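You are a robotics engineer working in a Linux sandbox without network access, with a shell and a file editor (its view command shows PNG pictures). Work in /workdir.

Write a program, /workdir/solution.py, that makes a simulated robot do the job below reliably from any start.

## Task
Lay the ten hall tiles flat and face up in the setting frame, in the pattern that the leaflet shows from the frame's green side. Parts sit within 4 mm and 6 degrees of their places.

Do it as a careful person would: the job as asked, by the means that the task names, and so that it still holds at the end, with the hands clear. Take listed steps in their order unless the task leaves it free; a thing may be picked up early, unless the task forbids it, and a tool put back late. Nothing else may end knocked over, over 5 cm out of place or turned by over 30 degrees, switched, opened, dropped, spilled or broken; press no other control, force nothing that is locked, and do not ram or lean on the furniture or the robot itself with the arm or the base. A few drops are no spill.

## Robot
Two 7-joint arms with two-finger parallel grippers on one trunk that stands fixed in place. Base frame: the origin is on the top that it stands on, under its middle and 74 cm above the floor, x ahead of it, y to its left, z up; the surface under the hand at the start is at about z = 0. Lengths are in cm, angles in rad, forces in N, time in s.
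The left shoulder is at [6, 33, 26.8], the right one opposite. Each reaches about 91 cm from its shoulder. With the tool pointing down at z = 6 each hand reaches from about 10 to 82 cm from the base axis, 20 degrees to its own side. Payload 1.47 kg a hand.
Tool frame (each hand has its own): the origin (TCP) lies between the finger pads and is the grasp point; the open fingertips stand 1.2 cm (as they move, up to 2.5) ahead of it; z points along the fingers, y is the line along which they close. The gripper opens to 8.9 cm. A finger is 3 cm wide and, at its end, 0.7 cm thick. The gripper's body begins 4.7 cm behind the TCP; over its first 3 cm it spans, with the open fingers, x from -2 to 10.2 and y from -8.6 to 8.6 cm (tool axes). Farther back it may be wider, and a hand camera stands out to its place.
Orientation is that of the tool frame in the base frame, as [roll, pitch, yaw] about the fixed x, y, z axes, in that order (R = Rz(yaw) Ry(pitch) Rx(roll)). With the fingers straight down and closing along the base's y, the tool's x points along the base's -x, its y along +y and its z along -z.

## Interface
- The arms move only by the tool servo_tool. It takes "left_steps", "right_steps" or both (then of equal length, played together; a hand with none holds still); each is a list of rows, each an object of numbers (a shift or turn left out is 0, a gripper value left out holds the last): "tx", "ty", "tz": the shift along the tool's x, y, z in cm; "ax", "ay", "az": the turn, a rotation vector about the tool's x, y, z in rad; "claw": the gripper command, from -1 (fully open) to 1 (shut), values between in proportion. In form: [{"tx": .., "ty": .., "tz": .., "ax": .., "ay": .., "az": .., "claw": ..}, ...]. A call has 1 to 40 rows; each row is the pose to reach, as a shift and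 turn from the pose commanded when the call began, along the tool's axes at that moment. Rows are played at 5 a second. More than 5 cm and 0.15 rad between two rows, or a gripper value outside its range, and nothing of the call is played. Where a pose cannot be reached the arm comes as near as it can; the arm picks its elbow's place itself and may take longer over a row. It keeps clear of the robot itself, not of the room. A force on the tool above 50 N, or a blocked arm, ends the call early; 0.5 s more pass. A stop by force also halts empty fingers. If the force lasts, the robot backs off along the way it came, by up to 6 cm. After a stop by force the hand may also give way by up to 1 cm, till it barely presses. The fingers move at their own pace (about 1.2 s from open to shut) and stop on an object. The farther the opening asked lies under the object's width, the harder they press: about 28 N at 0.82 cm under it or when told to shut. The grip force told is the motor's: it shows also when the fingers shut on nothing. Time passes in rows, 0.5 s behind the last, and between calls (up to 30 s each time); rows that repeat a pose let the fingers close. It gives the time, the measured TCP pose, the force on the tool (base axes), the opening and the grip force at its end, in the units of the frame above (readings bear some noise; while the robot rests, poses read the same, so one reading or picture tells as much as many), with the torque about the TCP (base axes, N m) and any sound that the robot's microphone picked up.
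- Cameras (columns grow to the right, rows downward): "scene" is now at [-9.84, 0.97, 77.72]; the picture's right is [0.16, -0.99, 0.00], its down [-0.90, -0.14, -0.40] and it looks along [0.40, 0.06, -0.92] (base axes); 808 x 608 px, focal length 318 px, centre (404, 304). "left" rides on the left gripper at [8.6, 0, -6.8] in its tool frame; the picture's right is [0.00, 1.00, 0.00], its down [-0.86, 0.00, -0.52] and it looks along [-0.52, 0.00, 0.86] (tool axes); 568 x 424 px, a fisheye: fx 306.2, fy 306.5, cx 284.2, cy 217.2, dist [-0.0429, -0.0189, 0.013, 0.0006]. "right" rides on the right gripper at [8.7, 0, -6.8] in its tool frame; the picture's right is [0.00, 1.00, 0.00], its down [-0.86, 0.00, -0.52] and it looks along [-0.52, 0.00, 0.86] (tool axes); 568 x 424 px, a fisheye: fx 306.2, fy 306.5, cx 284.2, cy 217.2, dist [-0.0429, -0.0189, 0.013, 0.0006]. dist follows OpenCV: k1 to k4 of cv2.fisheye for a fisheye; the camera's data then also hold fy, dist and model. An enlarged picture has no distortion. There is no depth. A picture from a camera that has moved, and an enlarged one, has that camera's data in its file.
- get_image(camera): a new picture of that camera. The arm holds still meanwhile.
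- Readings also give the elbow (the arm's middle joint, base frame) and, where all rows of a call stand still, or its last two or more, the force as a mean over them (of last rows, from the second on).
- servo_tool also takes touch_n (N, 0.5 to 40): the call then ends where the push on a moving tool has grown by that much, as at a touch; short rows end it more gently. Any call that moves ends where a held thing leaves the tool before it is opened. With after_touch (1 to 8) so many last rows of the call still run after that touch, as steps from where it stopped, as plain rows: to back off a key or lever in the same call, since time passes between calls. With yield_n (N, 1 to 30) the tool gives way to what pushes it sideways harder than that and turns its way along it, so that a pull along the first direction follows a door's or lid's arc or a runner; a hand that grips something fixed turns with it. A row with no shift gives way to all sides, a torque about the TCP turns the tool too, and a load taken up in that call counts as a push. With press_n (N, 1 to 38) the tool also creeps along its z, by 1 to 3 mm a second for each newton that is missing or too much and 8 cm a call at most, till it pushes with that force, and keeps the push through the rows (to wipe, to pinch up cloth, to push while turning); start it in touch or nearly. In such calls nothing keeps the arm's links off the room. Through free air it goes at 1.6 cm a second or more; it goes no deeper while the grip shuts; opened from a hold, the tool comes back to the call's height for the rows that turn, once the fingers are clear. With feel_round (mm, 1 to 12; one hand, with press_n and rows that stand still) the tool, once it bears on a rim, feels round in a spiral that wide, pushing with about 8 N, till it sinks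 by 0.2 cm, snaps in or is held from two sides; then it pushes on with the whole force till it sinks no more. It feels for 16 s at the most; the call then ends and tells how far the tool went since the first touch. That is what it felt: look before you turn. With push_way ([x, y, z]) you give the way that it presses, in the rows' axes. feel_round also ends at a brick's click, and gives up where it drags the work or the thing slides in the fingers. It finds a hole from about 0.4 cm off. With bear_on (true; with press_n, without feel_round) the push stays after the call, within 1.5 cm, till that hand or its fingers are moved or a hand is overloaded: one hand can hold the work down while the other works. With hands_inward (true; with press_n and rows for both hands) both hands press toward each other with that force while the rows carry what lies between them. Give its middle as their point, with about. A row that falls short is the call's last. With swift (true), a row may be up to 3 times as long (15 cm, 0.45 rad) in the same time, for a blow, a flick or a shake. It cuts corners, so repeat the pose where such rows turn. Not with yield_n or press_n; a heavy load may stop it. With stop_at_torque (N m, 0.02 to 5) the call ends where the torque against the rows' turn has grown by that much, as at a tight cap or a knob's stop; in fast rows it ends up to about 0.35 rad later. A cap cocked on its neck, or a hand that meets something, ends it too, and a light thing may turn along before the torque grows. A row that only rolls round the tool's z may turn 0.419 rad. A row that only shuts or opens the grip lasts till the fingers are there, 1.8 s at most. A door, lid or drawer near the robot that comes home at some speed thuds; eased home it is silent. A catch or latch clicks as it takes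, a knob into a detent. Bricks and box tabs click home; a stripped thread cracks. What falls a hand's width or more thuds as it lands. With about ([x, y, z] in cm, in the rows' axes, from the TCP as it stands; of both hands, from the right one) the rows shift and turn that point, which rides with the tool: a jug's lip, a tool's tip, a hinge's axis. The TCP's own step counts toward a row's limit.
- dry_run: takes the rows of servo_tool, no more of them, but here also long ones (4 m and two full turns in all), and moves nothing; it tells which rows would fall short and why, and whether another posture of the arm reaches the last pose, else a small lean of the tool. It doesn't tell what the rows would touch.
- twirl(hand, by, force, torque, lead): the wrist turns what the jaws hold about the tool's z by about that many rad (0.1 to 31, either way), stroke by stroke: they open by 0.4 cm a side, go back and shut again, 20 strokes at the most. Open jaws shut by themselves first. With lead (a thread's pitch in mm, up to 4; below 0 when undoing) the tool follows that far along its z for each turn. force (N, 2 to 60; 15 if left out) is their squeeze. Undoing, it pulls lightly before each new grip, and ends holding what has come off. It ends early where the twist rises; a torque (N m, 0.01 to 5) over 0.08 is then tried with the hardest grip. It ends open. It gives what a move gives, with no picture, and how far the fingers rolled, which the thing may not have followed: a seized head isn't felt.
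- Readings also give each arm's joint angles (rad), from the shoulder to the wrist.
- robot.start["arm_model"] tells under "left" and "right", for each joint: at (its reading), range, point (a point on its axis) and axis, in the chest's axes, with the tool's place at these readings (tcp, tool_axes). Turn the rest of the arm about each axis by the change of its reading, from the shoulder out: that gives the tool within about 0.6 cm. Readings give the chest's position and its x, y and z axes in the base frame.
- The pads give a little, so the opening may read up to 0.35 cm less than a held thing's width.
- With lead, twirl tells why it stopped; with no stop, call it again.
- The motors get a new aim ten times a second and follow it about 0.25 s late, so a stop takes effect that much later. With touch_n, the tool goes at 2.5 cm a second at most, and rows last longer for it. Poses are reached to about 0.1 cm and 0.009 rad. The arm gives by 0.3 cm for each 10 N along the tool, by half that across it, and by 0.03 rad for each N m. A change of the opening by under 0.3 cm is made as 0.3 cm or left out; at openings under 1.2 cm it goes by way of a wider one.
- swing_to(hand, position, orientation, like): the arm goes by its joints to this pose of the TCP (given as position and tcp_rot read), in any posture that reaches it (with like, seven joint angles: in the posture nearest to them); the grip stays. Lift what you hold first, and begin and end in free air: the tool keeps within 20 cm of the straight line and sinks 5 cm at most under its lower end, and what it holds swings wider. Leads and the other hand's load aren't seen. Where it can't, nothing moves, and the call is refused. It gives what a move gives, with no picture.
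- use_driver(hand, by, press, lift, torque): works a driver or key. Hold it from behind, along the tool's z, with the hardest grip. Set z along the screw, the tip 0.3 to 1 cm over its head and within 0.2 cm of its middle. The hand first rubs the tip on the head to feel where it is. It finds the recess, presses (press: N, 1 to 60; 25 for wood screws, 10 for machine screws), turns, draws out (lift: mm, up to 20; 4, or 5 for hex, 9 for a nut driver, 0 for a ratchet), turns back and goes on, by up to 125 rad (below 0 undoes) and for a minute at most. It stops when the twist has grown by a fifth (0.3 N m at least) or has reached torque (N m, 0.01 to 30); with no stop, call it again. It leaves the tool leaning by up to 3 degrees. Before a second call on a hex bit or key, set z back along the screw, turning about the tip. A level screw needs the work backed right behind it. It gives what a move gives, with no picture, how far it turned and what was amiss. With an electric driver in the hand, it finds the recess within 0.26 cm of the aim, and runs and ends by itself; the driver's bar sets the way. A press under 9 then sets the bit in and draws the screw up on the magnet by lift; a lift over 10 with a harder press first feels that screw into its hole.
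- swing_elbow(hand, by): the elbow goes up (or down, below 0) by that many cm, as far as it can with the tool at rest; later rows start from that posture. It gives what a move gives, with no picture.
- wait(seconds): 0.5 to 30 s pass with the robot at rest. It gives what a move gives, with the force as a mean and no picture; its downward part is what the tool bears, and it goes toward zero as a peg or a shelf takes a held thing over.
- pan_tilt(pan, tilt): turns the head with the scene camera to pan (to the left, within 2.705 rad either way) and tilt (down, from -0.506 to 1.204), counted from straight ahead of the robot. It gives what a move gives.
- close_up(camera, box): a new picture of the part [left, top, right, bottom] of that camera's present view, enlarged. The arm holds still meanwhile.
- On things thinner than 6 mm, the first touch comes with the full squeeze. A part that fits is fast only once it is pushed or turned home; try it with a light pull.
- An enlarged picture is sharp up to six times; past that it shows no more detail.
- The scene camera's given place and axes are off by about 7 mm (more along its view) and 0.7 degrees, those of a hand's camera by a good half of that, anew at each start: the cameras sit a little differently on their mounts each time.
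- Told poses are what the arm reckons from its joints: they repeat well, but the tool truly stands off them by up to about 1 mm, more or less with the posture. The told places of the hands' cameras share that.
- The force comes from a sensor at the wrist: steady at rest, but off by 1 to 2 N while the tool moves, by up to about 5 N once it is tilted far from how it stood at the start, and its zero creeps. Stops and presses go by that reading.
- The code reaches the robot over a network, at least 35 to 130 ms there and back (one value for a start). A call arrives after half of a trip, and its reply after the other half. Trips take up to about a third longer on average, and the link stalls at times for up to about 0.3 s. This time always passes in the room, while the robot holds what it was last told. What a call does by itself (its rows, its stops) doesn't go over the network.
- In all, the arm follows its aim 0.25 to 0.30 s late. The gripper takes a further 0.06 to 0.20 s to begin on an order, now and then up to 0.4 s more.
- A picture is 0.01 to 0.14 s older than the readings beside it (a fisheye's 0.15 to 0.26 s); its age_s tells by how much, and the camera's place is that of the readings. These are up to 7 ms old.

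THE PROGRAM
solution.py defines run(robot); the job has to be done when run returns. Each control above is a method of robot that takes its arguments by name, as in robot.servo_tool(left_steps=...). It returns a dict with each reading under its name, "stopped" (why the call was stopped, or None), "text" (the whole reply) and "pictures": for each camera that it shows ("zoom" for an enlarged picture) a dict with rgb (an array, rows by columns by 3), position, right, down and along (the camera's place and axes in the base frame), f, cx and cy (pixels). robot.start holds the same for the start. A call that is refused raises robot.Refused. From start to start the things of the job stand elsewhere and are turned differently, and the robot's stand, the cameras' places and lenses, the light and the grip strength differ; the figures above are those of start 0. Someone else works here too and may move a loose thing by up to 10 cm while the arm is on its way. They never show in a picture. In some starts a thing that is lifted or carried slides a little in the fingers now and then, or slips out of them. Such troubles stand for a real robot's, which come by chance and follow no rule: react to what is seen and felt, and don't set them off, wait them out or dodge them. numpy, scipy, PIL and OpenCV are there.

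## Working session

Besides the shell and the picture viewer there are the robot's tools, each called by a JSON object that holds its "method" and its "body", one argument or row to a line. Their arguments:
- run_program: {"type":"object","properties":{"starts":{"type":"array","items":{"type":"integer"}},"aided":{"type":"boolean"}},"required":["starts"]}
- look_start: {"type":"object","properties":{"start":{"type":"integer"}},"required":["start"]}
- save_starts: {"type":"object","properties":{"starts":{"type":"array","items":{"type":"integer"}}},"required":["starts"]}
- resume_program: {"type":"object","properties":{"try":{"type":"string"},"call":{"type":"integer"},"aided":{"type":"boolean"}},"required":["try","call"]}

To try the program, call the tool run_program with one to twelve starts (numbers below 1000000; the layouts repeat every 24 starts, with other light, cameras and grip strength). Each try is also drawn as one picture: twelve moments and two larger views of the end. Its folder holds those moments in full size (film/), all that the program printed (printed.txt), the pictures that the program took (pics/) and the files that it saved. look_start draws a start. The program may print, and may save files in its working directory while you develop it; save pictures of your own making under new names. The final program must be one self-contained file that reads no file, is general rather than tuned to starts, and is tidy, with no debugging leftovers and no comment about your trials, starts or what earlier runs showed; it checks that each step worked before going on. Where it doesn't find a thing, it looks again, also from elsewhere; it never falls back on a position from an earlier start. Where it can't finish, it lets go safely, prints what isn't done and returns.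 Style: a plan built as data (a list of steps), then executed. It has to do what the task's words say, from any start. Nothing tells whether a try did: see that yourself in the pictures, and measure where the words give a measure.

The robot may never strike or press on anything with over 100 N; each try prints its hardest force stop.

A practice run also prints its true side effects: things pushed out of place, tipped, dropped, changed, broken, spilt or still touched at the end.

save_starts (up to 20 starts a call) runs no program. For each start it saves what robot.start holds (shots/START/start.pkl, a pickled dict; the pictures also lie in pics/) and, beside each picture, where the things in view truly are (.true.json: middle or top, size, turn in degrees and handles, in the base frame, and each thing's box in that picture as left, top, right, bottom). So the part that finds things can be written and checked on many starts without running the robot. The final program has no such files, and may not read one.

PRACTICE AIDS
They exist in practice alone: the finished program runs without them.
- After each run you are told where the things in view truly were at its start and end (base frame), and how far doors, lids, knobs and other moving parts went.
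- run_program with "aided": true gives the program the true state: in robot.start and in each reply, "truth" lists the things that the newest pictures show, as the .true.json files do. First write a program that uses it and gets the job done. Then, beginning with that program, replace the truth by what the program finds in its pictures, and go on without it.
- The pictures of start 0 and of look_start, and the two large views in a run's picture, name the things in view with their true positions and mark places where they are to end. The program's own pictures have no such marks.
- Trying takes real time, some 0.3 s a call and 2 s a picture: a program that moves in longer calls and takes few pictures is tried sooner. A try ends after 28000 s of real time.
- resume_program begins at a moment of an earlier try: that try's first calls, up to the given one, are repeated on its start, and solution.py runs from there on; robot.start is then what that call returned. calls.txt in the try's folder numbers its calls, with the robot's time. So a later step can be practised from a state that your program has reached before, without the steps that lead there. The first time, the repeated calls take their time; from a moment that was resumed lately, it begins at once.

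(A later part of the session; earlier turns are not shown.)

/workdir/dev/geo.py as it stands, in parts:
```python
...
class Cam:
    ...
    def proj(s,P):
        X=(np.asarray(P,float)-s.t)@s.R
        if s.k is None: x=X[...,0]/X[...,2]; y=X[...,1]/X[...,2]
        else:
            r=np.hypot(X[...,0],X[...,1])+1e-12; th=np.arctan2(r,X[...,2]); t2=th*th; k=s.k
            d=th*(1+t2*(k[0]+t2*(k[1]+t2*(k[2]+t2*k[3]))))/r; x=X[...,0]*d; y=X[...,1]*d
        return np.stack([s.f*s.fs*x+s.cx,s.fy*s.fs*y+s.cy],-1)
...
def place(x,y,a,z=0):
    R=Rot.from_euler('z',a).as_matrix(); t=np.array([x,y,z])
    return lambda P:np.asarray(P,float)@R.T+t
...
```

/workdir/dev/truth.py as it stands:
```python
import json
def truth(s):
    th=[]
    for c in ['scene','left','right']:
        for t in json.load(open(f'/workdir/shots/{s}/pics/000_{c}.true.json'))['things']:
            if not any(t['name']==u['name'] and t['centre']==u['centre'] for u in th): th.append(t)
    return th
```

{"method": "run_program", "body": {
  "starts": [12,13,14,15,16,17,18,19,20,21,22,23],
  "aided": true
}}

```text
start 12: the program ran to its end; ended at 17 s after 8 calls; force stops 0; side effects: none; picture: runs/010_start12/film.png
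truly, at the start (base frame, cm): tile setting frame middle [43.7, -31.6, 1.3], turned 49.0 degrees; red flower tile middle [76.1, -27.2, 0.8], turned 62.0 degrees; black mitred tile middle [21.7, 0.1, 0.8], turned -57.0 degrees; black mitred tile middle [69.9, -56.1, 0.8], turned 41.0 degrees; cream mitred tile middle [44.5, -54.2, 0.8], turned -113.0 degrees; cream mitred tile middle [34.4, -6.0, 0.8], turned -4.0 degrees; blue flower tile middle [28.3, -13.6, 0.8], turned -73.0 degrees; cream mitred tile middle [7.9, -18.3, 0.8], turned -23.0 degrees; cream mitred tile middle [73.4, -45.8, 0.8], turned 124.0 degrees; black mitred tile middle [20.0, -18.8, 0.8], turned -71.0 degrees; black mitred tile middle [58.5, -43.4, 0.8], turned 92.0 degrees; hall tile leaflet middle [61.5, 0.1, 13.3], turned -43.0 degrees
truly, at the end (base frame, cm): tile setting frame middle [43.7, -31.6, 1.3], turned 49.0 degrees; red flower tile middle [76.1, -27.2, 0.8], turned 62.0 degrees; black mitred tile middle [21.7, 0.1, 0.8], turned -57.0 degrees; black mitred tile middle [69.9, -56.1, 0.8], turned 41.0 degrees; cream mitred tile middle [44.5, -54.2, 0.8], turned -113.0 degrees; cream mitred tile middle [34.4, -6.0, 0.8], turned -4.0 degrees; blue flower tile middle [28.3, -13.6, 0.8], turned -73.0 degrees; cream mitred tile middle [7.9, -18.3, 0.8], turned -23.0 degrees; cream mitred tile middle [73.4, -45.8, 0.8], turned 124.0 degrees; black mitred tile middle [20.0, -18.8, 0.8], turned -71.0 degrees; black mitred tile middle [58.5, -43.4, 0.8], turned 92.0 degrees
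park left [-0.4 22.  56.   0.   0.   0. ] [-0.307, -0.559, 0.298, 1.468, 0.201, 2.203, -0.333] elbow rad -8 lat -9 z 54 [0.01 0.09 0.06] [-0.004  0.003  0.001]
park right [ 0.4 22.  56.  -0.  -0.   0. ] [0.035, -0.517, 0.164, 1.473, 0.099, 2.18, -0.164] elbow rad -9 lat 4 z 55 [ 0.02  0.   -0.04] [ 0.002 -0.004  0.   ]

start 13: the program ran to its end; ended at 17 s after 8 calls; force stops 0; side effects: none; picture: runs/010_start13/film.png
truly, at the start (base frame, cm): tile setting frame middle [33.2, -9.7, 1.3], turned -102.0 degrees; red flower tile middle [28.5, -51.4, 0.8], turned -24.0 degrees; black mitred tile middle [11.2, 1.1, 0.8], turned 139.0 degrees; black mitred tile middle [56.8, -37.9, 0.8], turned -90.0 degrees; cream mitred tile middle [15.5, -18.8, 0.8], turned 83.0 degrees; cream mitred tile middle [31.0, 32.5, 0.8], turned 164.0 degrees; blue flower tile middle [28.6, 21.6, 0.8], turned 117.0 degrees; cream mitred tile middle [13.8, 18.6, 0.8], turned -167.0 degrees; cream mitred tile middle [7.8, -53.7, 0.8], turned -87.0 degrees; black mitred tile middle [18.0, 30.6, 0.8], turned 153.0 degrees; black mitred tile middle [23.6, -33.3, 0.8], turned -147.0 degrees; hall tile leaflet middle [59.2, -5.8, 13.3], turned -86.0 degrees
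truly, at the end (base frame, cm): tile setting frame middle [33.2, -9.7, 1.3], turned -102.0 degrees; red flower tile middle [28.5, -51.4, 0.8], turned -24.0 degrees; black mitred tile middle [11.2, 1.1, 0.8], turned 139.0 degrees; black mitred tile middle [56.8, -37.9, 0.8], turned -90.0 degrees; cream mitred tile middle [15.5, -18.8, 0.8], turned 83.0 degrees; cream mitred tile middle [31.0, 32.5, 0.8], turned 164.0 degrees; blue flower tile middle [28.6, 21.6, 0.8], turned 117.0 degrees; cream mitred tile middle [13.8, 18.6, 0.8], turned -167.0 degrees; cream mitred tile middle [7.8, -53.7, 0.8], turned -87.0 degrees; black mitred tile middle [18.0, 30.6, 0.8], turned 153.0 degrees; black mitred tile middle [23.6, -33.3, 0.8], turned -147.0 degrees
park left [-0.4 22.  56.   0.   0.   0. ] [0.031, -0.513, 0.168, 1.47, 0.099, 2.182, -0.161] elbow rad -9 lat -4 z 55 [ 0.05  0.01 -0.01] [-0.001 -0.005 -0.005]
park right [ 0.4 22.  56.  -0.  -0.   0. ] [-0.14, -0.531, 0.239, 1.466, 0.147, 2.192, -0.251] elbow rad -8 lat 6 z 55 [ 0.04 -0.05  0.  ] [ 0.002 -0.003 -0.005]

start 14: the program ran to its end; ended at 15 s after 8 calls; force stops 0; side effects: none; picture: runs/010_start14/film.png
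truly, at the start (base frame, cm): tile setting frame middle [32.8, 14.2, 1.3], turned -88.0 degrees; red flower tile middle [44.3, -20.8, 0.8], turned -152.0 degrees; black mitred tile middle [31.3, 35.8, 0.8], turned 118.0 degrees; black mitred tile middle [43.2, -10.2, 0.8], turned -117.0 degrees; cream mitred tile middle [30.7, -8.6, 0.8], turned -95.0 degrees; cream mitred tile middle [21.7, 43.1, 0.8], turned -43.0 degrees; blue flower tile middle [48.7, 48.7, 0.8], turned -13.0 degrees; cream mitred tile middle [19.7, -16.0, 0.8], turned 43.0 degrees; black mitred tile middle [15.7, 26.9, 0.8], turned -117.0 degrees; black mitred tile middle [36.1, -33.0, 0.8], turned 44.0 degrees; hall tile leaflet middle [58.8, 8.6, 13.3], turned -87.0 degrees
truly, at the end (base frame, cm): tile setting frame middle [32.8, 14.2, 1.3], turned -88.0 degrees; red flower tile middle [44.3, -20.8, 0.8], turned -152.0 degrees; black mitred tile middle [31.3, 35.8, 0.8], turned 118.0 degrees; black mitred tile middle [43.2, -10.2, 0.8], turned -117.0 degrees; cream mitred tile middle [30.7, -8.6, 0.8], turned -95.0 degrees; cream mitred tile middle [21.7, 43.1, 0.8], turned -43.0 degrees; blue flower tile middle [48.7, 48.7, 0.8], turned -13.0 degrees; cream mitred tile middle [4.0, 45.0, 0.8], turned 87.0 degrees; cream mitred tile middle [19.7, -16.0, 0.8], turned 43.0 degrees; black mitred tile middle [15.7, 26.9, 0.8], turned -117.0 degrees; black mitred tile middle [36.1, -33.0, 0.8], turned 44.0 degrees
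park left [-0.4 22.  56.   0.   0.   0. ] [0.138, -0.51, 0.122, 1.475, 0.068, 2.175, -0.115] elbow rad -9 lat -3 z 55 [-0.   -0.05 -0.02] [ 0.002 -0.002  0.   ]
park right [ 0.4 22.  56.  -0.  -0.   0. ] [-0.072, -0.527, 0.209, 1.471, 0.129, 2.187, -0.215] elbow rad -9 lat 6 z 55 [-0.04 -0.04 -0.02] [ 0.002 -0.004  0.001]

start 15: the program ran to its end; ended at 17 s after 8 calls; force stops 0; side effects: none; picture: runs/010_start15/film.png
truly, at the start (base frame, cm): tile setting frame middle [32.1, -11.5, 1.3], turned 99.0 degrees; red flower tile middle [16.2, -21.5, 0.8], turned 176.0 degrees; black mitred tile middle [9.9, 10.6, 0.8], turned 87.0 degrees; black mitred tile middle [16.4, -42.0, 0.8], turned -117.0 degrees; cream mitred tile middle [36.1, -55.4, 0.8], turned -99.0 degrees; cream mitred tile middle [25.1, 31.3, 0.8], turned 50.0 degrees; blue flower tile middle [45.8, 23.4, 0.8], turned 80.0 degrees; cream mitred tile middle [18.0, 16.5, 0.8], turned -84.0 degrees; cream mitred tile middle [32.9, -36.4, 0.8], turned 77.0 degrees; black mitred tile middle [32.9, 11.7, 0.8], turned -1.0 degrees; black mitred tile middle [30.0, -52.7, 0.8], turned -88.0 degrees; hall tile leaflet middle [61.7, -0.6, 13.3], turned -94.0 degrees
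truly, at the end (base frame, cm): tile setting frame middle [32.1, -11.5, 1.3], turned 99.0 degrees; red flower tile middle [16.2, -21.5, 0.8], turned 176.0 degrees; black mitred tile middle [9.9, 10.6, 0.8], turned 87.0 degrees; black mitred tile middle [16.4, -42.0, 0.8], turned -117.0 degrees; cream mitred tile middle [36.1, -55.4, 0.8], turned -99.0 degrees; cream mitred tile middle [25.1, 31.3, 0.8], turned 50.0 degrees; blue flower tile middle [45.8, 23.4, 0.8], turned 80.0 degrees; cream mitred tile middle [18.0, 16.5, 0.8], turned -84.0 degrees; cream mitred tile middle [32.9, -36.4, 0.8], turned 77.0 degrees; black mitred tile middle [32.9, 11.7, 0.8], turned -1.0 degrees; black mitred tile middle [30.0, -52.7, 0.8], turned -88.0 degrees
park left [-0.4 22.  56.   0.   0.   0. ] [-0.068, -0.529, 0.208, 1.475, 0.129, 2.182, -0.216] elbow rad -9 lat -6 z 55 [ 0.01 -0.02 -0.02] [-0.002  0.002  0.003]
park right [ 0.4 22.  56.   0.  -0.   0. ] [-0.351, -0.569, 0.319, 1.466, 0.208, 2.208, -0.356] elbow rad -7 lat 9 z 54 [-0.06 -0.02  0.03] [-0.004  0.    -0.003]

start 16: the program ran to its end; ended at 15 s after 8 calls; force stops 0; side effects: none; picture: runs/010_start16/film.png
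truly, at the start (base frame, cm): tile setting frame middle [35.2, -3.1, 1.3], turned -94.0 degrees; red flower tile middle [13.3, -12.9, 0.8], turned 81.0 degrees; black mitred tile middle [19.2, 19.8, 0.8], turned -81.0 degrees; black mitred tile middle [32.7, -41.6, 0.8], turned 179.0 degrees; cream mitred tile middle [21.2, -26.2, 0.8], turned -53.0 degrees; cream mitred tile middle [42.1, 41.3, 0.8], turned 15.0 degrees; blue flower tile middle [36.7, 30.2, 0.8], turned -52.0 degrees; cream mitred tile middle [42.4, 18.0, 0.8], turned -160.0 degrees; cream mitred tile middle [10.7, -0.2, 0.8], turned -91.0 degrees; black mitred tile middle [6.7, 20.3, 0.8], turned -159.0 degrees; black mitred tile middle [37.9, -31.7, 0.8], turned -179.0 degrees; hall tile leaflet middle [60.8, 6.2, 13.3], turned -91.0 degrees
truly, at the end (base frame, cm): tile setting frame middle [35.2, -3.1, 1.3], turned -94.0 degrees; red flower tile middle [13.3, -12.9, 0.8], turned 81.0 degrees; black mitred tile middle [19.2, 19.8, 0.8], turned -81.0 degrees; black mitred tile middle [32.7, -41.6, 0.8], turned 179.0 degrees; cream mitred tile middle [21.2, -26.2, 0.8], turned -53.0 degrees; cream mitred tile middle [42.1, 41.3, 0.8], turned 15.0 degrees; blue flower tile middle [36.7, 30.2, 0.8], turned -52.0 degrees; cream mitred tile middle [42.4, 18.0, 0.8], turned -160.0 degrees; cream mitred tile middle [10.7, -0.2, 0.8], turned -91.0 degrees; black mitred tile middle [6.7, 20.3, 0.8], turned -159.0 degrees; black mitred tile middle [37.9, -31.7, 0.8], turned -179.0 degrees
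park left [-0.4 22.  56.  -0.   0.   0. ] [-0.25, -0.545, 0.281, 1.464, 0.183, 2.201, -0.295] elbow rad -8 lat -8 z 55 [ 0.08 -0.02  0.01] [-0.004 -0.002 -0.004]
park right [ 0.4 22.  56.   0.  -0.   0. ] [0.546, -0.51, -0.066, 1.478, -0.038, 2.168, 0.068] elbow rad -10 lat -2 z 55 [-0.02  0.01  0.  ] [0.002 0.003 0.002]

start 17: the program ran to its end; ended at 15 s after 8 calls; force stops 0; side effects: none; picture: runs/010_start17/film.png
truly, at the start (base frame, cm): tile setting frame middle [27.4, 0.4, 1.3], turned 122.0 degrees; red flower tile middle [47.4, -25.2, 0.8], turned -13.0 degrees; black mitred tile middle [31.1, 25.9, 0.8], turned -107.0 degrees; black mitred tile middle [42.1, -37.3, 0.8], turned -7.0 degrees; cream mitred tile middle [17.5, -23.1, 0.8], turned -136.0 degrees; cream mitred tile middle [15.9, 22.4, 0.8], turned 162.0 degrees; blue flower tile middle [33.2, 37.0, 0.8], turned -17.0 degrees; cream mitred tile middle [20.8, 46.2, 0.8], turned -104.0 degrees; cream mitred tile middle [28.9, -29.3, 0.8], turned 171.0 degrees; black mitred tile middle [41.7, 49.2, 0.8], turned 33.0 degrees; black mitred tile middle [23.2, -38.3, 0.8], turned 134.0 degrees; hall tile leaflet middle [56.8, 4.0, 13.3], turned -92.0 degrees
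truly, at the end (base frame, cm): tile setting frame middle [27.4, 0.4, 1.3], turned 122.0 degrees; red flower tile middle [47.4, -25.2, 0.8], turned -13.0 degrees; black mitred tile middle [31.1, 25.9, 0.8], turned -107.0 degrees; black mitred tile middle [42.1, -37.3, 0.8], turned -7.0 degrees; cream mitred tile middle [17.5, -23.1, 0.8], turned -136.0 degrees; cream mitred tile middle [15.9, 22.4, 0.8], turned 162.0 degrees; blue flower tile middle [33.2, 37.0, 0.8], turned -17.0 degrees; cream mitred tile middle [20.8, 46.2, 0.8], turned -104.0 degrees; cream mitred tile middle [28.9, -29.3, 0.8], turned 171.0 degrees; black mitred tile middle [41.7, 49.2, 0.8], turned 33.0 degrees; black mitred tile middle [23.2, -38.3, 0.8], turned 134.0 degrees
park left [-0.4 22.  56.  -0.   0.   0. ] [0.045, -0.518, 0.161, 1.475, 0.096, 2.175, -0.162] elbow rad -9 lat -4 z 55 [ 0.02 -0.02  0.01] [-0.001  0.002  0.003]
park right [ 0.4 22.  56.  -0.  -0.   0. ] [0.546, -0.506, -0.068, 1.473, -0.04, 2.173, 0.063] elbow rad -9 lat -2 z 55 [-0.04 -0.05  0.07] [-0.001  0.    -0.001]

start 18: the program ran to its end; ended at 17 s after 8 calls; force stops 0; side effects: none; picture: runs/010_start18/film.png
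truly, at the start (base frame, cm): tile setting frame middle [27.4, -14.7, 1.3], turned 47.0 degrees; red flower tile middle [37.0, -48.8, 0.8], turned 97.0 degrees; black mitred tile middle [20.0, 24.7, 0.8], turned 13.0 degrees; black mitred tile middle [52.0, -40.6, 0.8], turned 98.0 degrees; cream mitred tile middle [57.4, -53.1, 0.8], turned 126.0 degrees; cream mitred tile middle [0.7, 13.5, 0.8], turned 143.0 degrees; blue flower tile middle [36.0, 9.2, 0.8], turned 105.0 degrees; cream mitred tile middle [6.4, -19.5, 0.8], turned 137.0 degrees; cream mitred tile middle [38.1, -30.1, 0.8], turned -146.0 degrees; black mitred tile middle [19.6, 9.8, 0.8], turned 101.0 degrees; black mitred tile middle [60.0, -33.7, 0.8], turned 10.0 degrees; hall tile leaflet middle [66.1, -1.4, 13.3], turned -47.0 degrees
truly, at the end (base frame, cm): tile setting frame middle [27.4, -14.7, 1.3], turned 47.0 degrees; red flower tile middle [37.0, -48.8, 0.8], turned 97.0 degrees; black mitred tile middle [20.0, 24.7, 0.8], turned 13.0 degrees; black mitred tile middle [52.0, -40.6, 0.8], turned 98.0 degrees; cream mitred tile middle [57.4, -53.1, 0.8], turned 126.0 degrees; cream mitred tile middle [0.7, 13.5, 0.8], turned 143.0 degrees; blue flower tile middle [36.0, 9.2, 0.8], turned 105.0 degrees; cream mitred tile middle [6.4, -19.5, 0.8], turned 137.0 degrees; cream mitred tile middle [38.1, -30.1, 0.8], turned -146.0 degrees; black mitred tile middle [19.6, 9.8, 0.8], turned 101.0 degrees; black mitred tile middle [60.0, -33.7, 0.8], turned 10.0 degrees
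park left [-0.4 22.  56.  -0.   0.   0. ] [-0.44, -0.579, 0.347, 1.461, 0.239, 2.22, -0.396] elbow rad -7 lat -10 z 54 [ 0.06  0.03 -0.01] [-0.004 -0.002 -0.004]
park right [ 0.4 22.  56.  -0.  -0.   0. ] [0.017, -0.515, 0.173, 1.47, 0.103, 2.183, -0.173] elbow rad -9 lat 5 z 55 [-0.02 -0.02  0.02] [ 0.    -0.003  0.   ]

start 19: the program ran to its end; ended at 15 s after 8 calls; force stops 0; side effects: none; picture: runs/010_start19/film.png
truly, at the start (base frame, cm): tile setting frame middle [34.4, -3.4, 1.3], turned -99.0 degrees; red flower tile middle [13.3, -7.0, 0.8], turned -169.0 degrees; black mitred tile middle [40.0, 20.4, 0.8], turned -71.0 degrees; black mitred tile middle [32.9, -32.0, 0.8], turned 104.0 degrees; cream mitred tile middle [35.7, -22.7, 0.8], turned 172.0 degrees; cream mitred tile middle [12.2, 49.4, 0.8], turned 129.0 degrees; blue flower tile middle [34.5, 33.0, 0.8], turned 77.0 degrees; cream mitred tile middle [28.2, 47.0, 0.8], turned -163.0 degrees; cream mitred tile middle [9.5, -19.4, 0.8], turned -154.0 degrees; black mitred tile middle [18.9, 21.9, 0.8], turned -99.0 degrees; black mitred tile middle [49.4, -33.9, 0.8], turned -86.0 degrees; hall tile leaflet middle [62.7, -1.2, 13.3], turned -91.0 degrees
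truly, at the end (base frame, cm): tile setting frame middle [34.4, -3.4, 1.3], turned -99.0 degrees; red flower tile middle [13.3, -7.0, 0.8], turned -169.0 degrees; black mitred tile middle [40.0, 20.4, 0.8], turned -71.0 degrees; black mitred tile middle [32.9, -32.0, 0.8], turned 104.0 degrees; cream mitred tile middle [35.7, -22.7, 0.8], turned 172.0 degrees; cream mitred tile middle [12.2, 49.4, 0.8], turned 129.0 degrees; blue flower tile middle [34.5, 33.0, 0.8], turned 77.0 degrees; cream mitred tile middle [28.2, 47.0, 0.8], turned -163.0 degrees; cream mitred tile middle [9.5, -19.4, 0.8], turned -154.0 degrees; black mitred tile middle [18.9, 21.9, 0.8], turned -99.0 degrees; black mitred tile middle [49.4, -33.9, 0.8], turned -86.0 degrees
park left [-0.4 22.  56.   0.   0.   0. ] [-0.014, -0.529, 0.185, 1.48, 0.115, 2.175, -0.188] elbow rad -9 lat -5 z 55 [-0.    0.02 -0.06] [-0.001  0.003 -0.001]
park right [ 0.4 22.  56.  -0.  -0.   0. ] [0.532, -0.508, -0.058, 1.478, -0.037, 2.169, 0.059] elbow rad -10 lat -2 z 55 [-0.07  0.03 -0.03] [-0.002  0.    -0.001]

start 20: the program ran to its end; ended at 16 s after 8 calls; force stops 0; side effects: none; picture: runs/010_start20/film.png
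truly, at the start (base frame, cm): tile setting frame middle [34.7, 10.6, 1.3], turned -80.0 degrees; red flower tile middle [43.1, -11.7, 0.8], turned 64.0 degrees; black mitred tile middle [27.5, 44.2, 0.8], turned 117.0 degrees; black mitred tile middle [5.3, -18.5, 0.8], turned -156.0 degrees; cream mitred tile middle [5.0, 10.6, 0.8], turned -30.0 degrees; cream mitred tile middle [43.4, 60.7, 0.8], turned 129.0 degrees; blue flower tile middle [36.4, 45.2, 0.8], turned -155.0 degrees; cream mitred tile middle [22.1, 62.5, 0.8], turned 11.0 degrees; cream mitred tile middle [30.1, -20.8, 0.8], turned 139.0 degrees; black mitred tile middle [15.5, 13.5, 0.8], turned -105.0 degrees; black mitred tile middle [54.5, -12.9, 0.8], turned 166.0 degrees; hall tile leaflet middle [59.2, 24.5, 13.3], turned -89.0 degrees
truly, at the end (base frame, cm): tile setting frame middle [34.7, 10.6, 1.3], turned -80.0 degrees; red flower tile middle [43.1, -11.7, 0.8], turned 64.0 degrees; black mitred tile middle [27.5, 44.2, 0.8], turned 117.0 degrees; black mitred tile middle [5.3, -18.5, 0.8], turned -156.0 degrees; cream mitred tile middle [5.0, 10.6, 0.8], turned -30.0 degrees; cream mitred tile middle [43.4, 60.7, 0.8], turned 129.0 degrees; blue flower tile middle [36.4, 45.2, 0.8], turned -155.0 degrees; cream mitred tile middle [22.1, 62.5, 0.8], turned 11.0 degrees; cream mitred tile middle [30.1, -20.8, 0.8], turned 139.0 degrees; black mitred tile middle [15.5, 13.5, 0.8], turned -105.0 degrees; black mitred tile middle [54.5, -12.9, 0.8], turned 166.0 degrees
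park left [-0.4 22.  56.   0.   0.   0. ] [0.108, -0.515, 0.134, 1.478, 0.079, 2.173, -0.129] elbow rad -9 lat -3 z 55 [-0.01 -0.01 -0.03] [ 0.002  0.002 -0.   ]
park right [ 0.4 22.  56.  -0.  -0.   0. ] [-0.056, -0.531, 0.201, 1.477, 0.129, 2.182, -0.208] elbow rad -9 lat 5 z 55 [-0.04 -0.02  0.01] [0.004 0.003 0.002]

start 21: the program ran to its end; ended at 16 s after 8 calls; force stops 0; side effects: none; picture: runs/010_start21/film.png
truly, at the start (base frame, cm): tile setting frame middle [38.2, -9.8, 1.3], turned -53.0 degrees; red flower tile middle [63.2, -25.7, 0.8], turned -148.0 degrees; black mitred tile middle [16.8, -17.0, 0.8], turned 175.0 degrees; black mitred tile middle [66.9, -42.0, 0.8], turned -15.0 degrees; cream mitred tile middle [23.7, -39.2, 0.8], turned -178.0 degrees; cream mitred tile middle [29.0, 20.3, 0.8], turned -125.0 degrees; blue flower tile middle [10.0, 3.0, 0.8], turned -38.0 degrees; cream mitred tile middle [-4.7, 11.6, 0.8], turned -174.0 degrees; cream mitred tile middle [48.1, -39.8, 0.8], turned 144.0 degrees; black mitred tile middle [27.1, -23.0, 0.8], turned 149.0 degrees; black mitred tile middle [31.9, -52.0, 0.8], turned -67.0 degrees; hall tile leaflet middle [61.2, 1.3, 13.3], turned -41.0 degrees
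truly, at the end (base frame, cm): tile setting frame middle [38.2, -9.8, 1.3], turned -53.0 degrees; red flower tile middle [63.2, -25.7, 0.8], turned -148.0 degrees; black mitred tile middle [16.8, -17.0, 0.8], turned 175.0 degrees; black mitred tile middle [66.9, -42.0, 0.8], turned -15.0 degrees; cream mitred tile middle [23.7, -39.2, 0.8], turned -178.0 degrees; cream mitred tile middle [29.0, 20.3, 0.8], turned -125.0 degrees; blue flower tile middle [10.0, 3.0, 0.8], turned -38.0 degrees; cream mitred tile middle [-4.7, 11.6, 0.8], turned -174.0 degrees; cream mitred tile middle [48.1, -39.8, 0.8], turned 144.0 degrees; black mitred tile middle [27.1, -23.0, 0.8], turned 149.0 degrees; black mitred tile middle [31.9, -52.0, 0.8], turned -67.0 degrees
park left [-0.4 22.  56.   0.   0.   0. ] [-0.175, -0.543, 0.25, 1.471, 0.162, 2.19, -0.267] elbow rad -8 lat -7 z 54 [-0.05 -0.    0.02] [-0.004  0.003  0.003]
park right [ 0.4 22.  56.  -0.  -0.   0. ] [0.126, -0.517, 0.127, 1.478, 0.073, 2.171, -0.126] elbow rad -9 lat 3 z 55 [-0.09  0.04  0.02] [-0.004  0.004 -0.003]

start 22: the program ran to its end; ended at 17 s after 8 calls; force stops 0; side effects: none; picture: runs/010_start22/film.png
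truly, at the start (base frame, cm): tile setting frame middle [36.3, 31.7, 1.3], turned -9.0 degrees; red flower tile middle [18.9, -13.1, 0.8], turned 128.0 degrees; black mitred tile middle [23.9, 76.2, 0.8], turned 15.0 degrees; black mitred tile middle [12.2, 19.0, 0.8], turned 12.0 degrees; cream mitred tile middle [51.9, 4.3, 0.8], turned 121.0 degrees; cream mitred tile middle [39.8, 47.6, 0.8], turned 12.0 degrees; blue flower tile middle [47.0, 55.0, 0.8], turned 175.0 degrees; cream mitred tile middle [23.9, 69.1, 0.8], turned 2.0 degrees; cream mitred tile middle [20.6, 9.2, 0.8], turned -102.0 degrees; black mitred tile middle [12.6, 54.7, 0.8], turned 117.0 degrees; black mitred tile middle [32.3, -13.4, 0.8], turned 24.0 degrees
truly, at the end (base frame, cm): tile setting frame middle [36.3, 31.7, 1.3], turned -9.0 degrees; red flower tile middle [18.9, -13.1, 0.8], turned 128.0 degrees; black mitred tile middle [23.9, 76.2, 0.8], turned 15.0 degrees; black mitred tile middle [12.2, 19.0, 0.8], turned 12.0 degrees; cream mitred tile middle [51.9, 4.3, 0.8], turned 121.0 degrees; cream mitred tile middle [39.8, 47.6, 0.8], turned 12.0 degrees; blue flower tile middle [47.0, 55.0, 0.8], turned 175.0 degrees; cream mitred tile middle [23.9, 69.1, 0.8], turned 2.0 degrees; cream mitred tile middle [20.6, 9.2, 0.8], turned -102.0 degrees; black mitred tile middle [12.6, 54.7, 0.8], turned 117.0 degrees; black mitred tile middle [32.3, -13.4, 0.8], turned 24.0 degrees
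park left [-0.4 22.  56.   0.   0.   0. ] [-0.346, -0.569, 0.318, 1.47, 0.208, 2.206, -0.349] elbow rad -7 lat -9 z 54 [-0.05 -0.04 -0.07] [0.004 0.    0.   ]
park right [ 0.4 22.  56.  -0.  -0.   0. ] [-0.339, -0.564, 0.314, 1.468, 0.209, 2.204, -0.344] elbow rad -7 lat 9 z 54 [ 0.05  0.03 -0.02] [0.002 0.002 0.004]

start 23: the program ran to its end; ended at 16 s after 8 calls; force stops 0; side effects: none; picture: runs/010_start23/film.png
truly, at the start (base frame, cm): tile setting frame middle [32.5, -21.8, 1.3], turned 34.0 degrees; red flower tile middle [69.2, -36.6, 0.8], turned 3.0 degrees; black mitred tile middle [14.7, 6.8, 0.8], turned 118.0 degrees; black mitred tile middle [60.5, -58.6, 0.8], turned -176.0 degrees; cream mitred tile middle [53.3, -32.0, 0.8], turned 10.0 degrees; cream mitred tile middle [27.9, 22.3, 0.8], turned 28.0 degrees; blue flower tile middle [32.4, 7.0, 0.8], turned -57.0 degrees; cream mitred tile middle [15.5, -11.5, 0.8], turned 105.0 degrees; cream mitred tile middle [40.4, -40.6, 0.8], turned -121.0 degrees; black mitred tile middle [6.7, -5.9, 0.8], turned -157.0 degrees; black mitred tile middle [56.3, -44.9, 0.8], turned -18.0 degrees; hall tile leaflet middle [58.0, 4.1, 13.3], turned -50.0 degrees
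truly, at the end (base frame, cm): tile setting frame middle [32.5, -21.8, 1.3], turned 34.0 degrees; red flower tile middle [69.2, -36.6, 0.8], turned 3.0 degrees; black mitred tile middle [14.7, 6.8, 0.8], turned 118.0 degrees; black mitred tile middle [60.5, -58.6, 0.8], turned -176.0 degrees; cream mitred tile middle [53.3, -32.0, 0.8], turned 10.0 degrees; cream mitred tile middle [27.9, 22.3, 0.8], turned 28.0 degrees; blue flower tile middle [32.4, 7.0, 0.8], turned -57.0 degrees; cream mitred tile middle [15.5, -11.5, 0.8], turned 105.0 degrees; cream mitred tile middle [40.4, -40.6, 0.8], turned -121.0 degrees; black mitred tile middle [6.7, -5.9, 0.8], turned -157.0 degrees; black mitred tile middle [56.3, -44.9, 0.8], turned -18.0 degrees
park left [-0.4 22.  56.   0.   0.   0. ] [0.052, -0.518, 0.155, 1.478, 0.098, 2.173, -0.161] elbow rad -9 lat -4 z 55 [ 0.02 -0.01 -0.01] [-0.004  0.004  0.003]
park right [ 0.4 22.  56.  -0.  -0.   0. ] [-0.08, -0.529, 0.215, 1.473, 0.129, 2.185, -0.216] elbow rad -9 lat 6 z 55 [-0.01 -0.03 -0.01] [-0.002 -0.002  0.002]
```

```bash
cd /workdir/dev; python3 -c "
import pickle,numpy as np,cv2,glob
ims=[]
for s in range(24):
    L=pickle.load(open(glob.glob(f'../runs/0[01][09]_start{s}/log.pkl')[0],'rb'))
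    im=cv2.resize(L[0]['pic']['rgb'],None,fx=.62,fy=.62,interpolation=cv2.INTER_AREA); cv2.putText(im,str(s),(5,370),0,.7,(255,0,0),2); ims.append(im)
for k in range(2): cv2.imwrite(f'grid{k}.png',np.vstack([np.hstack(ims[12*k+4*i:12*k+4*i+4]) for i in range(3)])[...,::-1])
"
```

```text
(no output)
```

View /workdir/dev/grid0.png

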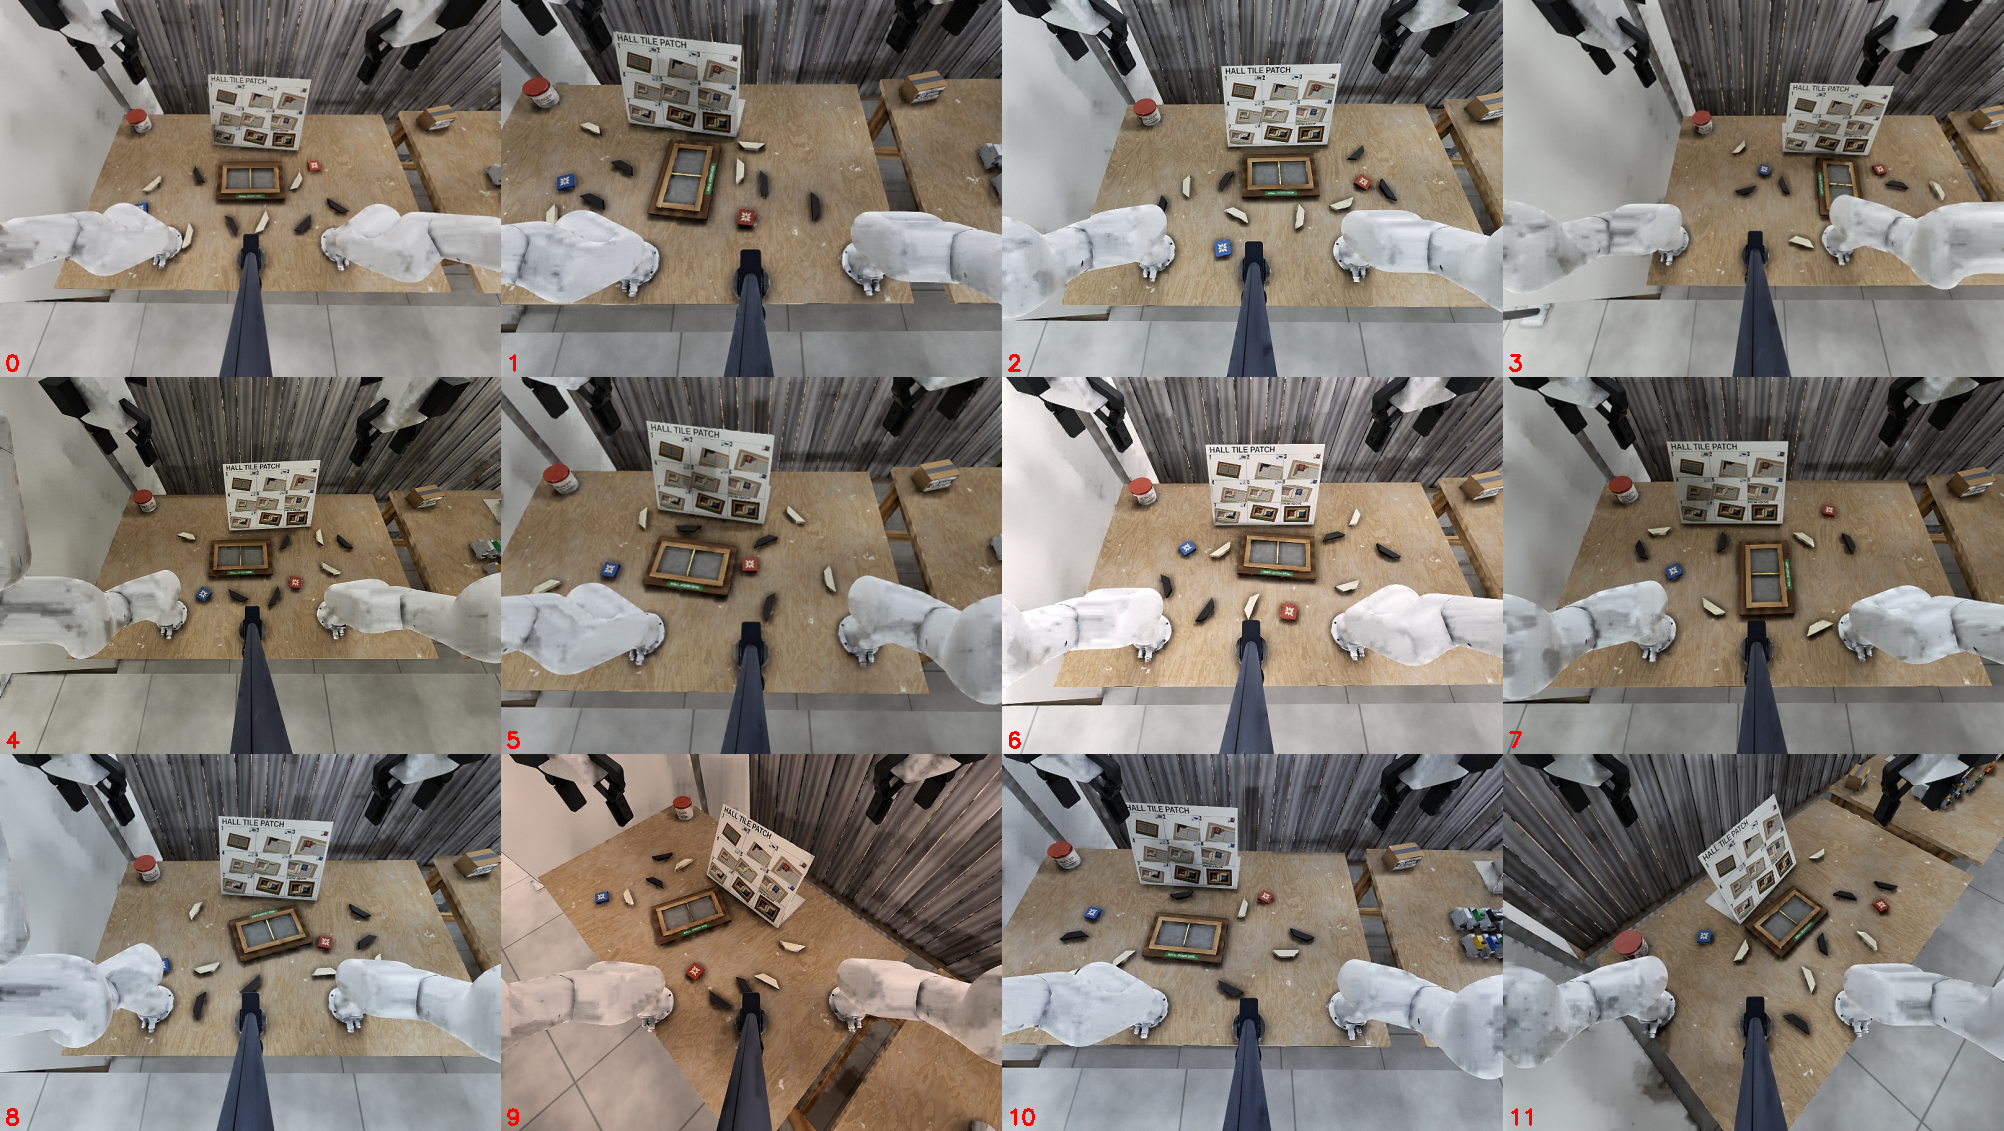

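View /workdir/dev/grid1.png

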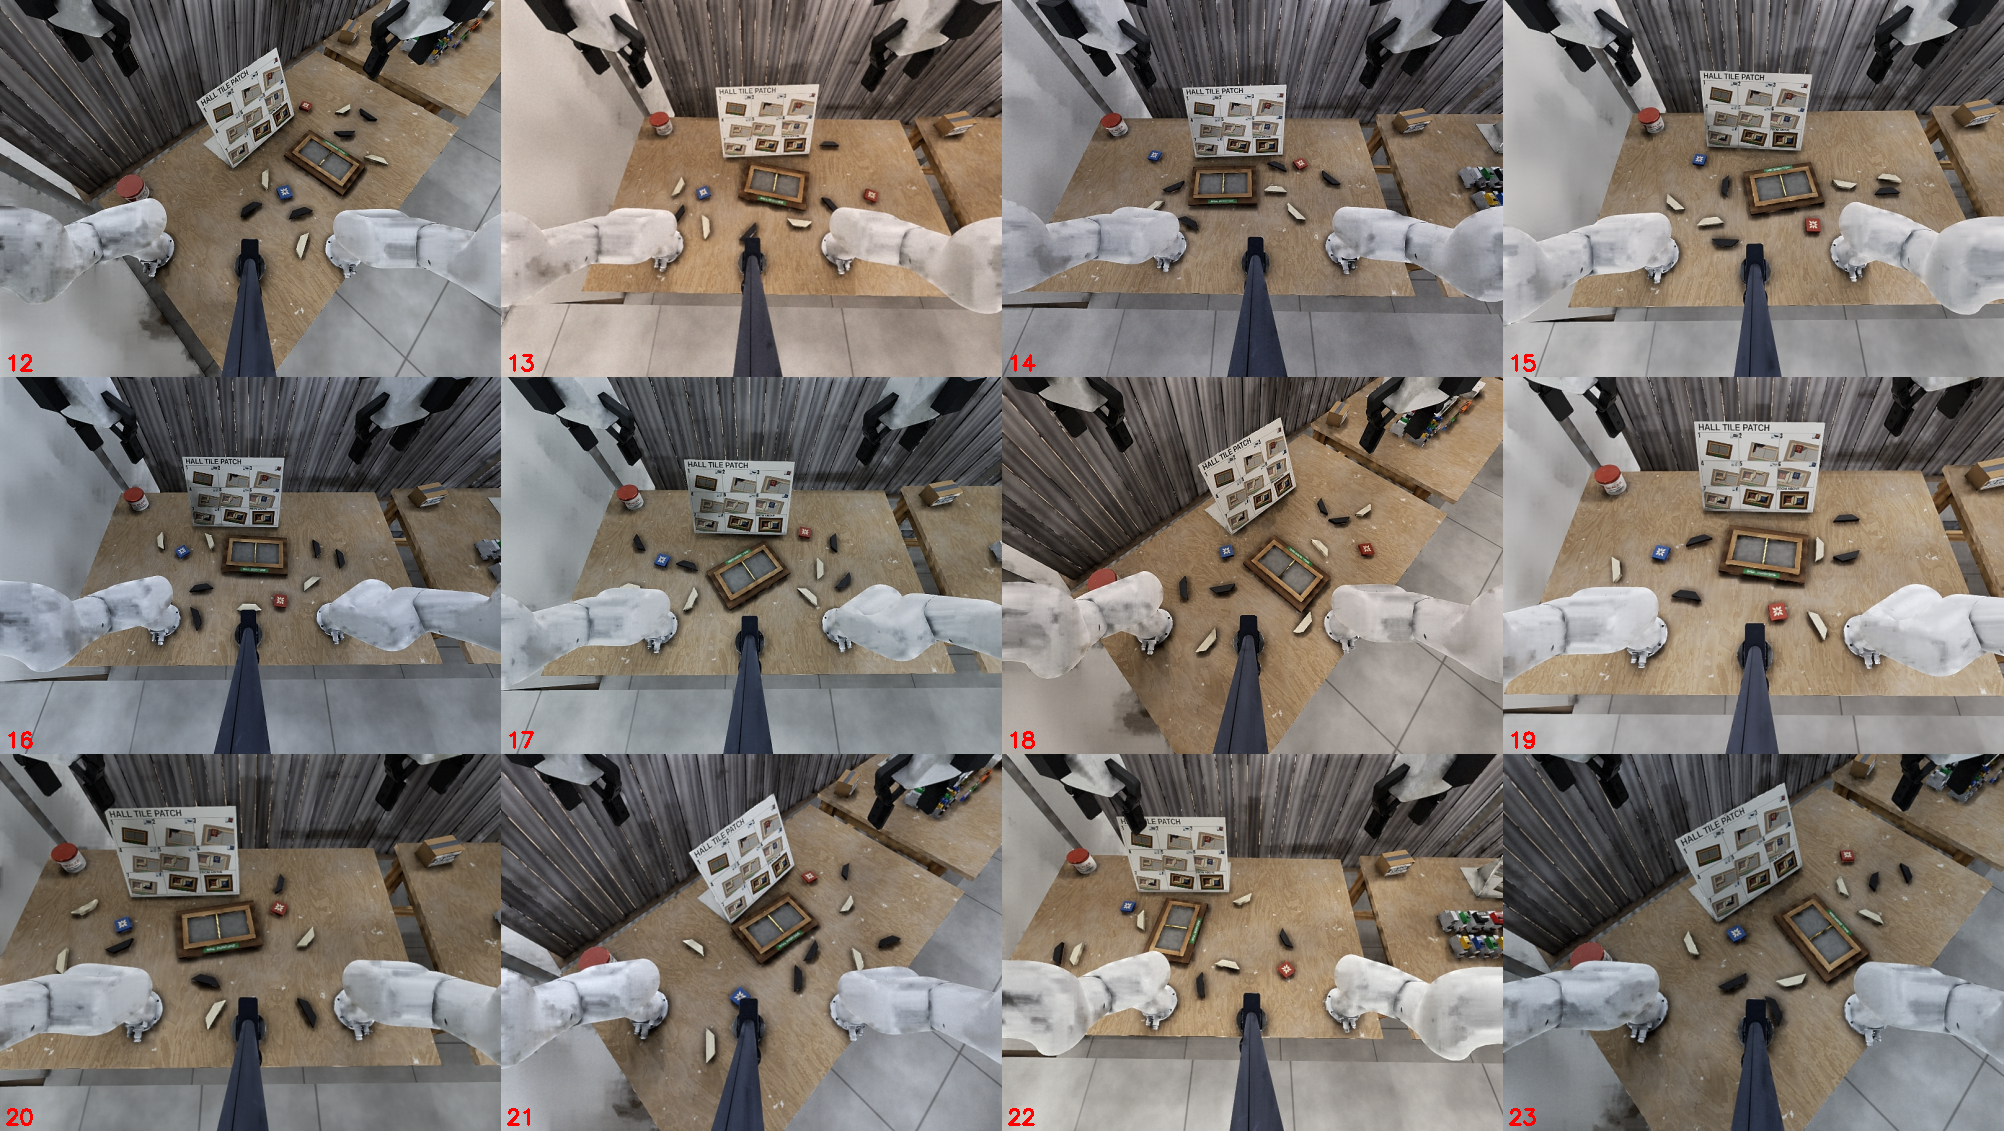

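```bash
cd /workdir/dev; cat > data.py <<'EOF'
import pickle, glob, numpy as np
from truth import truth as truth0
def park(s): return pickle.load(open(f'/workdir/runs/{"009" if s<12 else "010"}_start{s}/log.pkl','rb'))
def truth(s):
    T=truth0(s)
    if s==14: T=T+[dict(name='cream mitred tile',centre=[4.0,45.0,.8],yaw=87.,size=[9.8,2.5,1.6])]
    return T
EOF
cat > t5.py <<'EOF'
from geo import *
from data import *
rows={}
for s in range(24):
    for l in park(s):
        c=Cam(l['pic']); im=np.log(cv2.GaussianBlur(c.rgb,(0,0),.7).astype(np.float32)+4)
        X,Y=np.meshgrid(np.arange(10,50,.5),np.arange(-40,40,.5)); uv=c.proj(np.stack([X,Y,0*X],-1)).reshape(-1,2).astype(int)
        ok=(uv>=0).all(1)&(uv<im.shape[1::-1]).all(1); S=im[uv[ok,1],uv[ok,0]]
        S=S[(S[:,0]-S[:,2]>.15)&(S.mean(1)>3.8)]; tb=np.median(S,0)
        f=lambda d:np.stack([d[...,1],d[...,0]-d[...,1],d[...,1]-d[...,2]],-1)
        rows.setdefault('tableabs',[]).append(f(tb))
        rows.setdefault('table',[]).extend(f(S-tb)[::50])
        for t in truth(s):
            n=t['name'].split()[0]; T=place(*t['centre'][:2],np.radians(t['yaw']))
            if 'frame' in t['name']: pts={'green':[(-5.4,-8.3,1.85),(5.4,-8.3,1.85)],'bed':[(5,0,1.85),(-5,0,1.85)],'rail':[(0,6.1,2.6),(11.5,0,2.6)],'board':[(13.5,0,1.8),(-13.5,0,1.8)]}
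            elif 'leaflet' in t['name']: pts={'paper':[(15,-9.65+28.5*.479,28.5*.878)]}
            elif 'tub' in t['name']: continue
            elif 'flower' in t['name']: pts={n:[(2,0,1.6),(0,2,1.6),(-2,0,1.6),(0,-2,1.6)]}
            else: pts={n:[(0,0,1.6),(2,0,1.6),(-2,0,1.6)]}
            for k,P in pts.items():
                uv=c.proj(T(P)).round().astype(int)
                if (uv>5).all() and (uv<np.array(im.shape[1::-1])-5).all() and (l['cam']=='scene' or uv[:,1].max()<250):
                    rows.setdefault(k,[]).extend(f(im[uv[:,1],uv[:,0]]-tb))
np.set_printoptions(precision=2,suppress=True,linewidth=160)
for k,v in rows.items():
    v=np.array(v); print(k,len(v),*[np.percentile(v[:,i],[2,25,50,75,98]) for i in range(3)])
print(sorted(round(park(s)[0]['pic']['f']) for s in range(24)))
EOF
python3 t5.py
```

```text
tableabs 72 [4.54 4.7  4.79 4.89 5.07] [0.08 0.12 0.15 0.17 0.23] [0.14 0.18 0.21 0.23 0.29]
table 13059 [-0.85 -0.14  0.    0.08  0.22] [-0.07 -0.02 -0.    0.02  0.17] [-0.1  -0.03 -0.01  0.03  0.19]
green 118 [-1.27 -0.47 -0.3  -0.17  0.25] [-1.33 -0.92 -0.6  -0.35  0.19] [-0.05  0.2   0.31  0.44  0.57]
bed 124 [-0.23 -0.16 -0.12 -0.08  0.09] [-0.17 -0.16 -0.15 -0.14 -0.11] [-0.23 -0.21 -0.19 -0.18 -0.16]
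rail 86 [-1.25 -0.27 -0.09 -0.01  0.24] [-0.07  0.08  0.1   0.12  0.18] [-0.14  0.13  0.16  0.19  0.25]
board 104 [-1.26 -1.01 -0.85 -0.67 -0.01] [-0.    0.14  0.17  0.19  0.24] [-0.01  0.1   0.14  0.18  0.3 ]
red 204 [-2.48 -0.84 -0.7  -0.44  0.31] [-0.03  0.29  0.57  0.67  0.97] [-0.13 -0.05  0.    0.03  0.13]
black 708 [-2.05 -1.37 -1.25 -1.1   0.29] [-0.21 -0.16 -0.13 -0.1  -0.  ] [-0.33 -0.27 -0.25 -0.21 -0.02]
cream 714 [-0.33  0.39  0.46  0.53  0.64] [-0.16 -0.13 -0.11 -0.1  -0.03] [-0.22 -0.13 -0.11 -0.1  -0.  ]
blue 228 [-1.47 -0.54 -0.42 -0.26  0.46] [-0.61 -0.5  -0.37 -0.2   0.01] [-0.79 -0.7  -0.57 -0.37  0.02]
paper 24 [0.36 0.44 0.48 0.54 0.64] [-0.18 -0.16 -0.15 -0.14 -0.13] [-0.23 -0.21 -0.2  -0.19 -0.17]
[304, 311, 315, 316, 318, 325, 339, 348, 352, 352, 352, 357, 360, 368, 371, 371, 374, 376, 379, 396, 402, 414, 416, 420]
```

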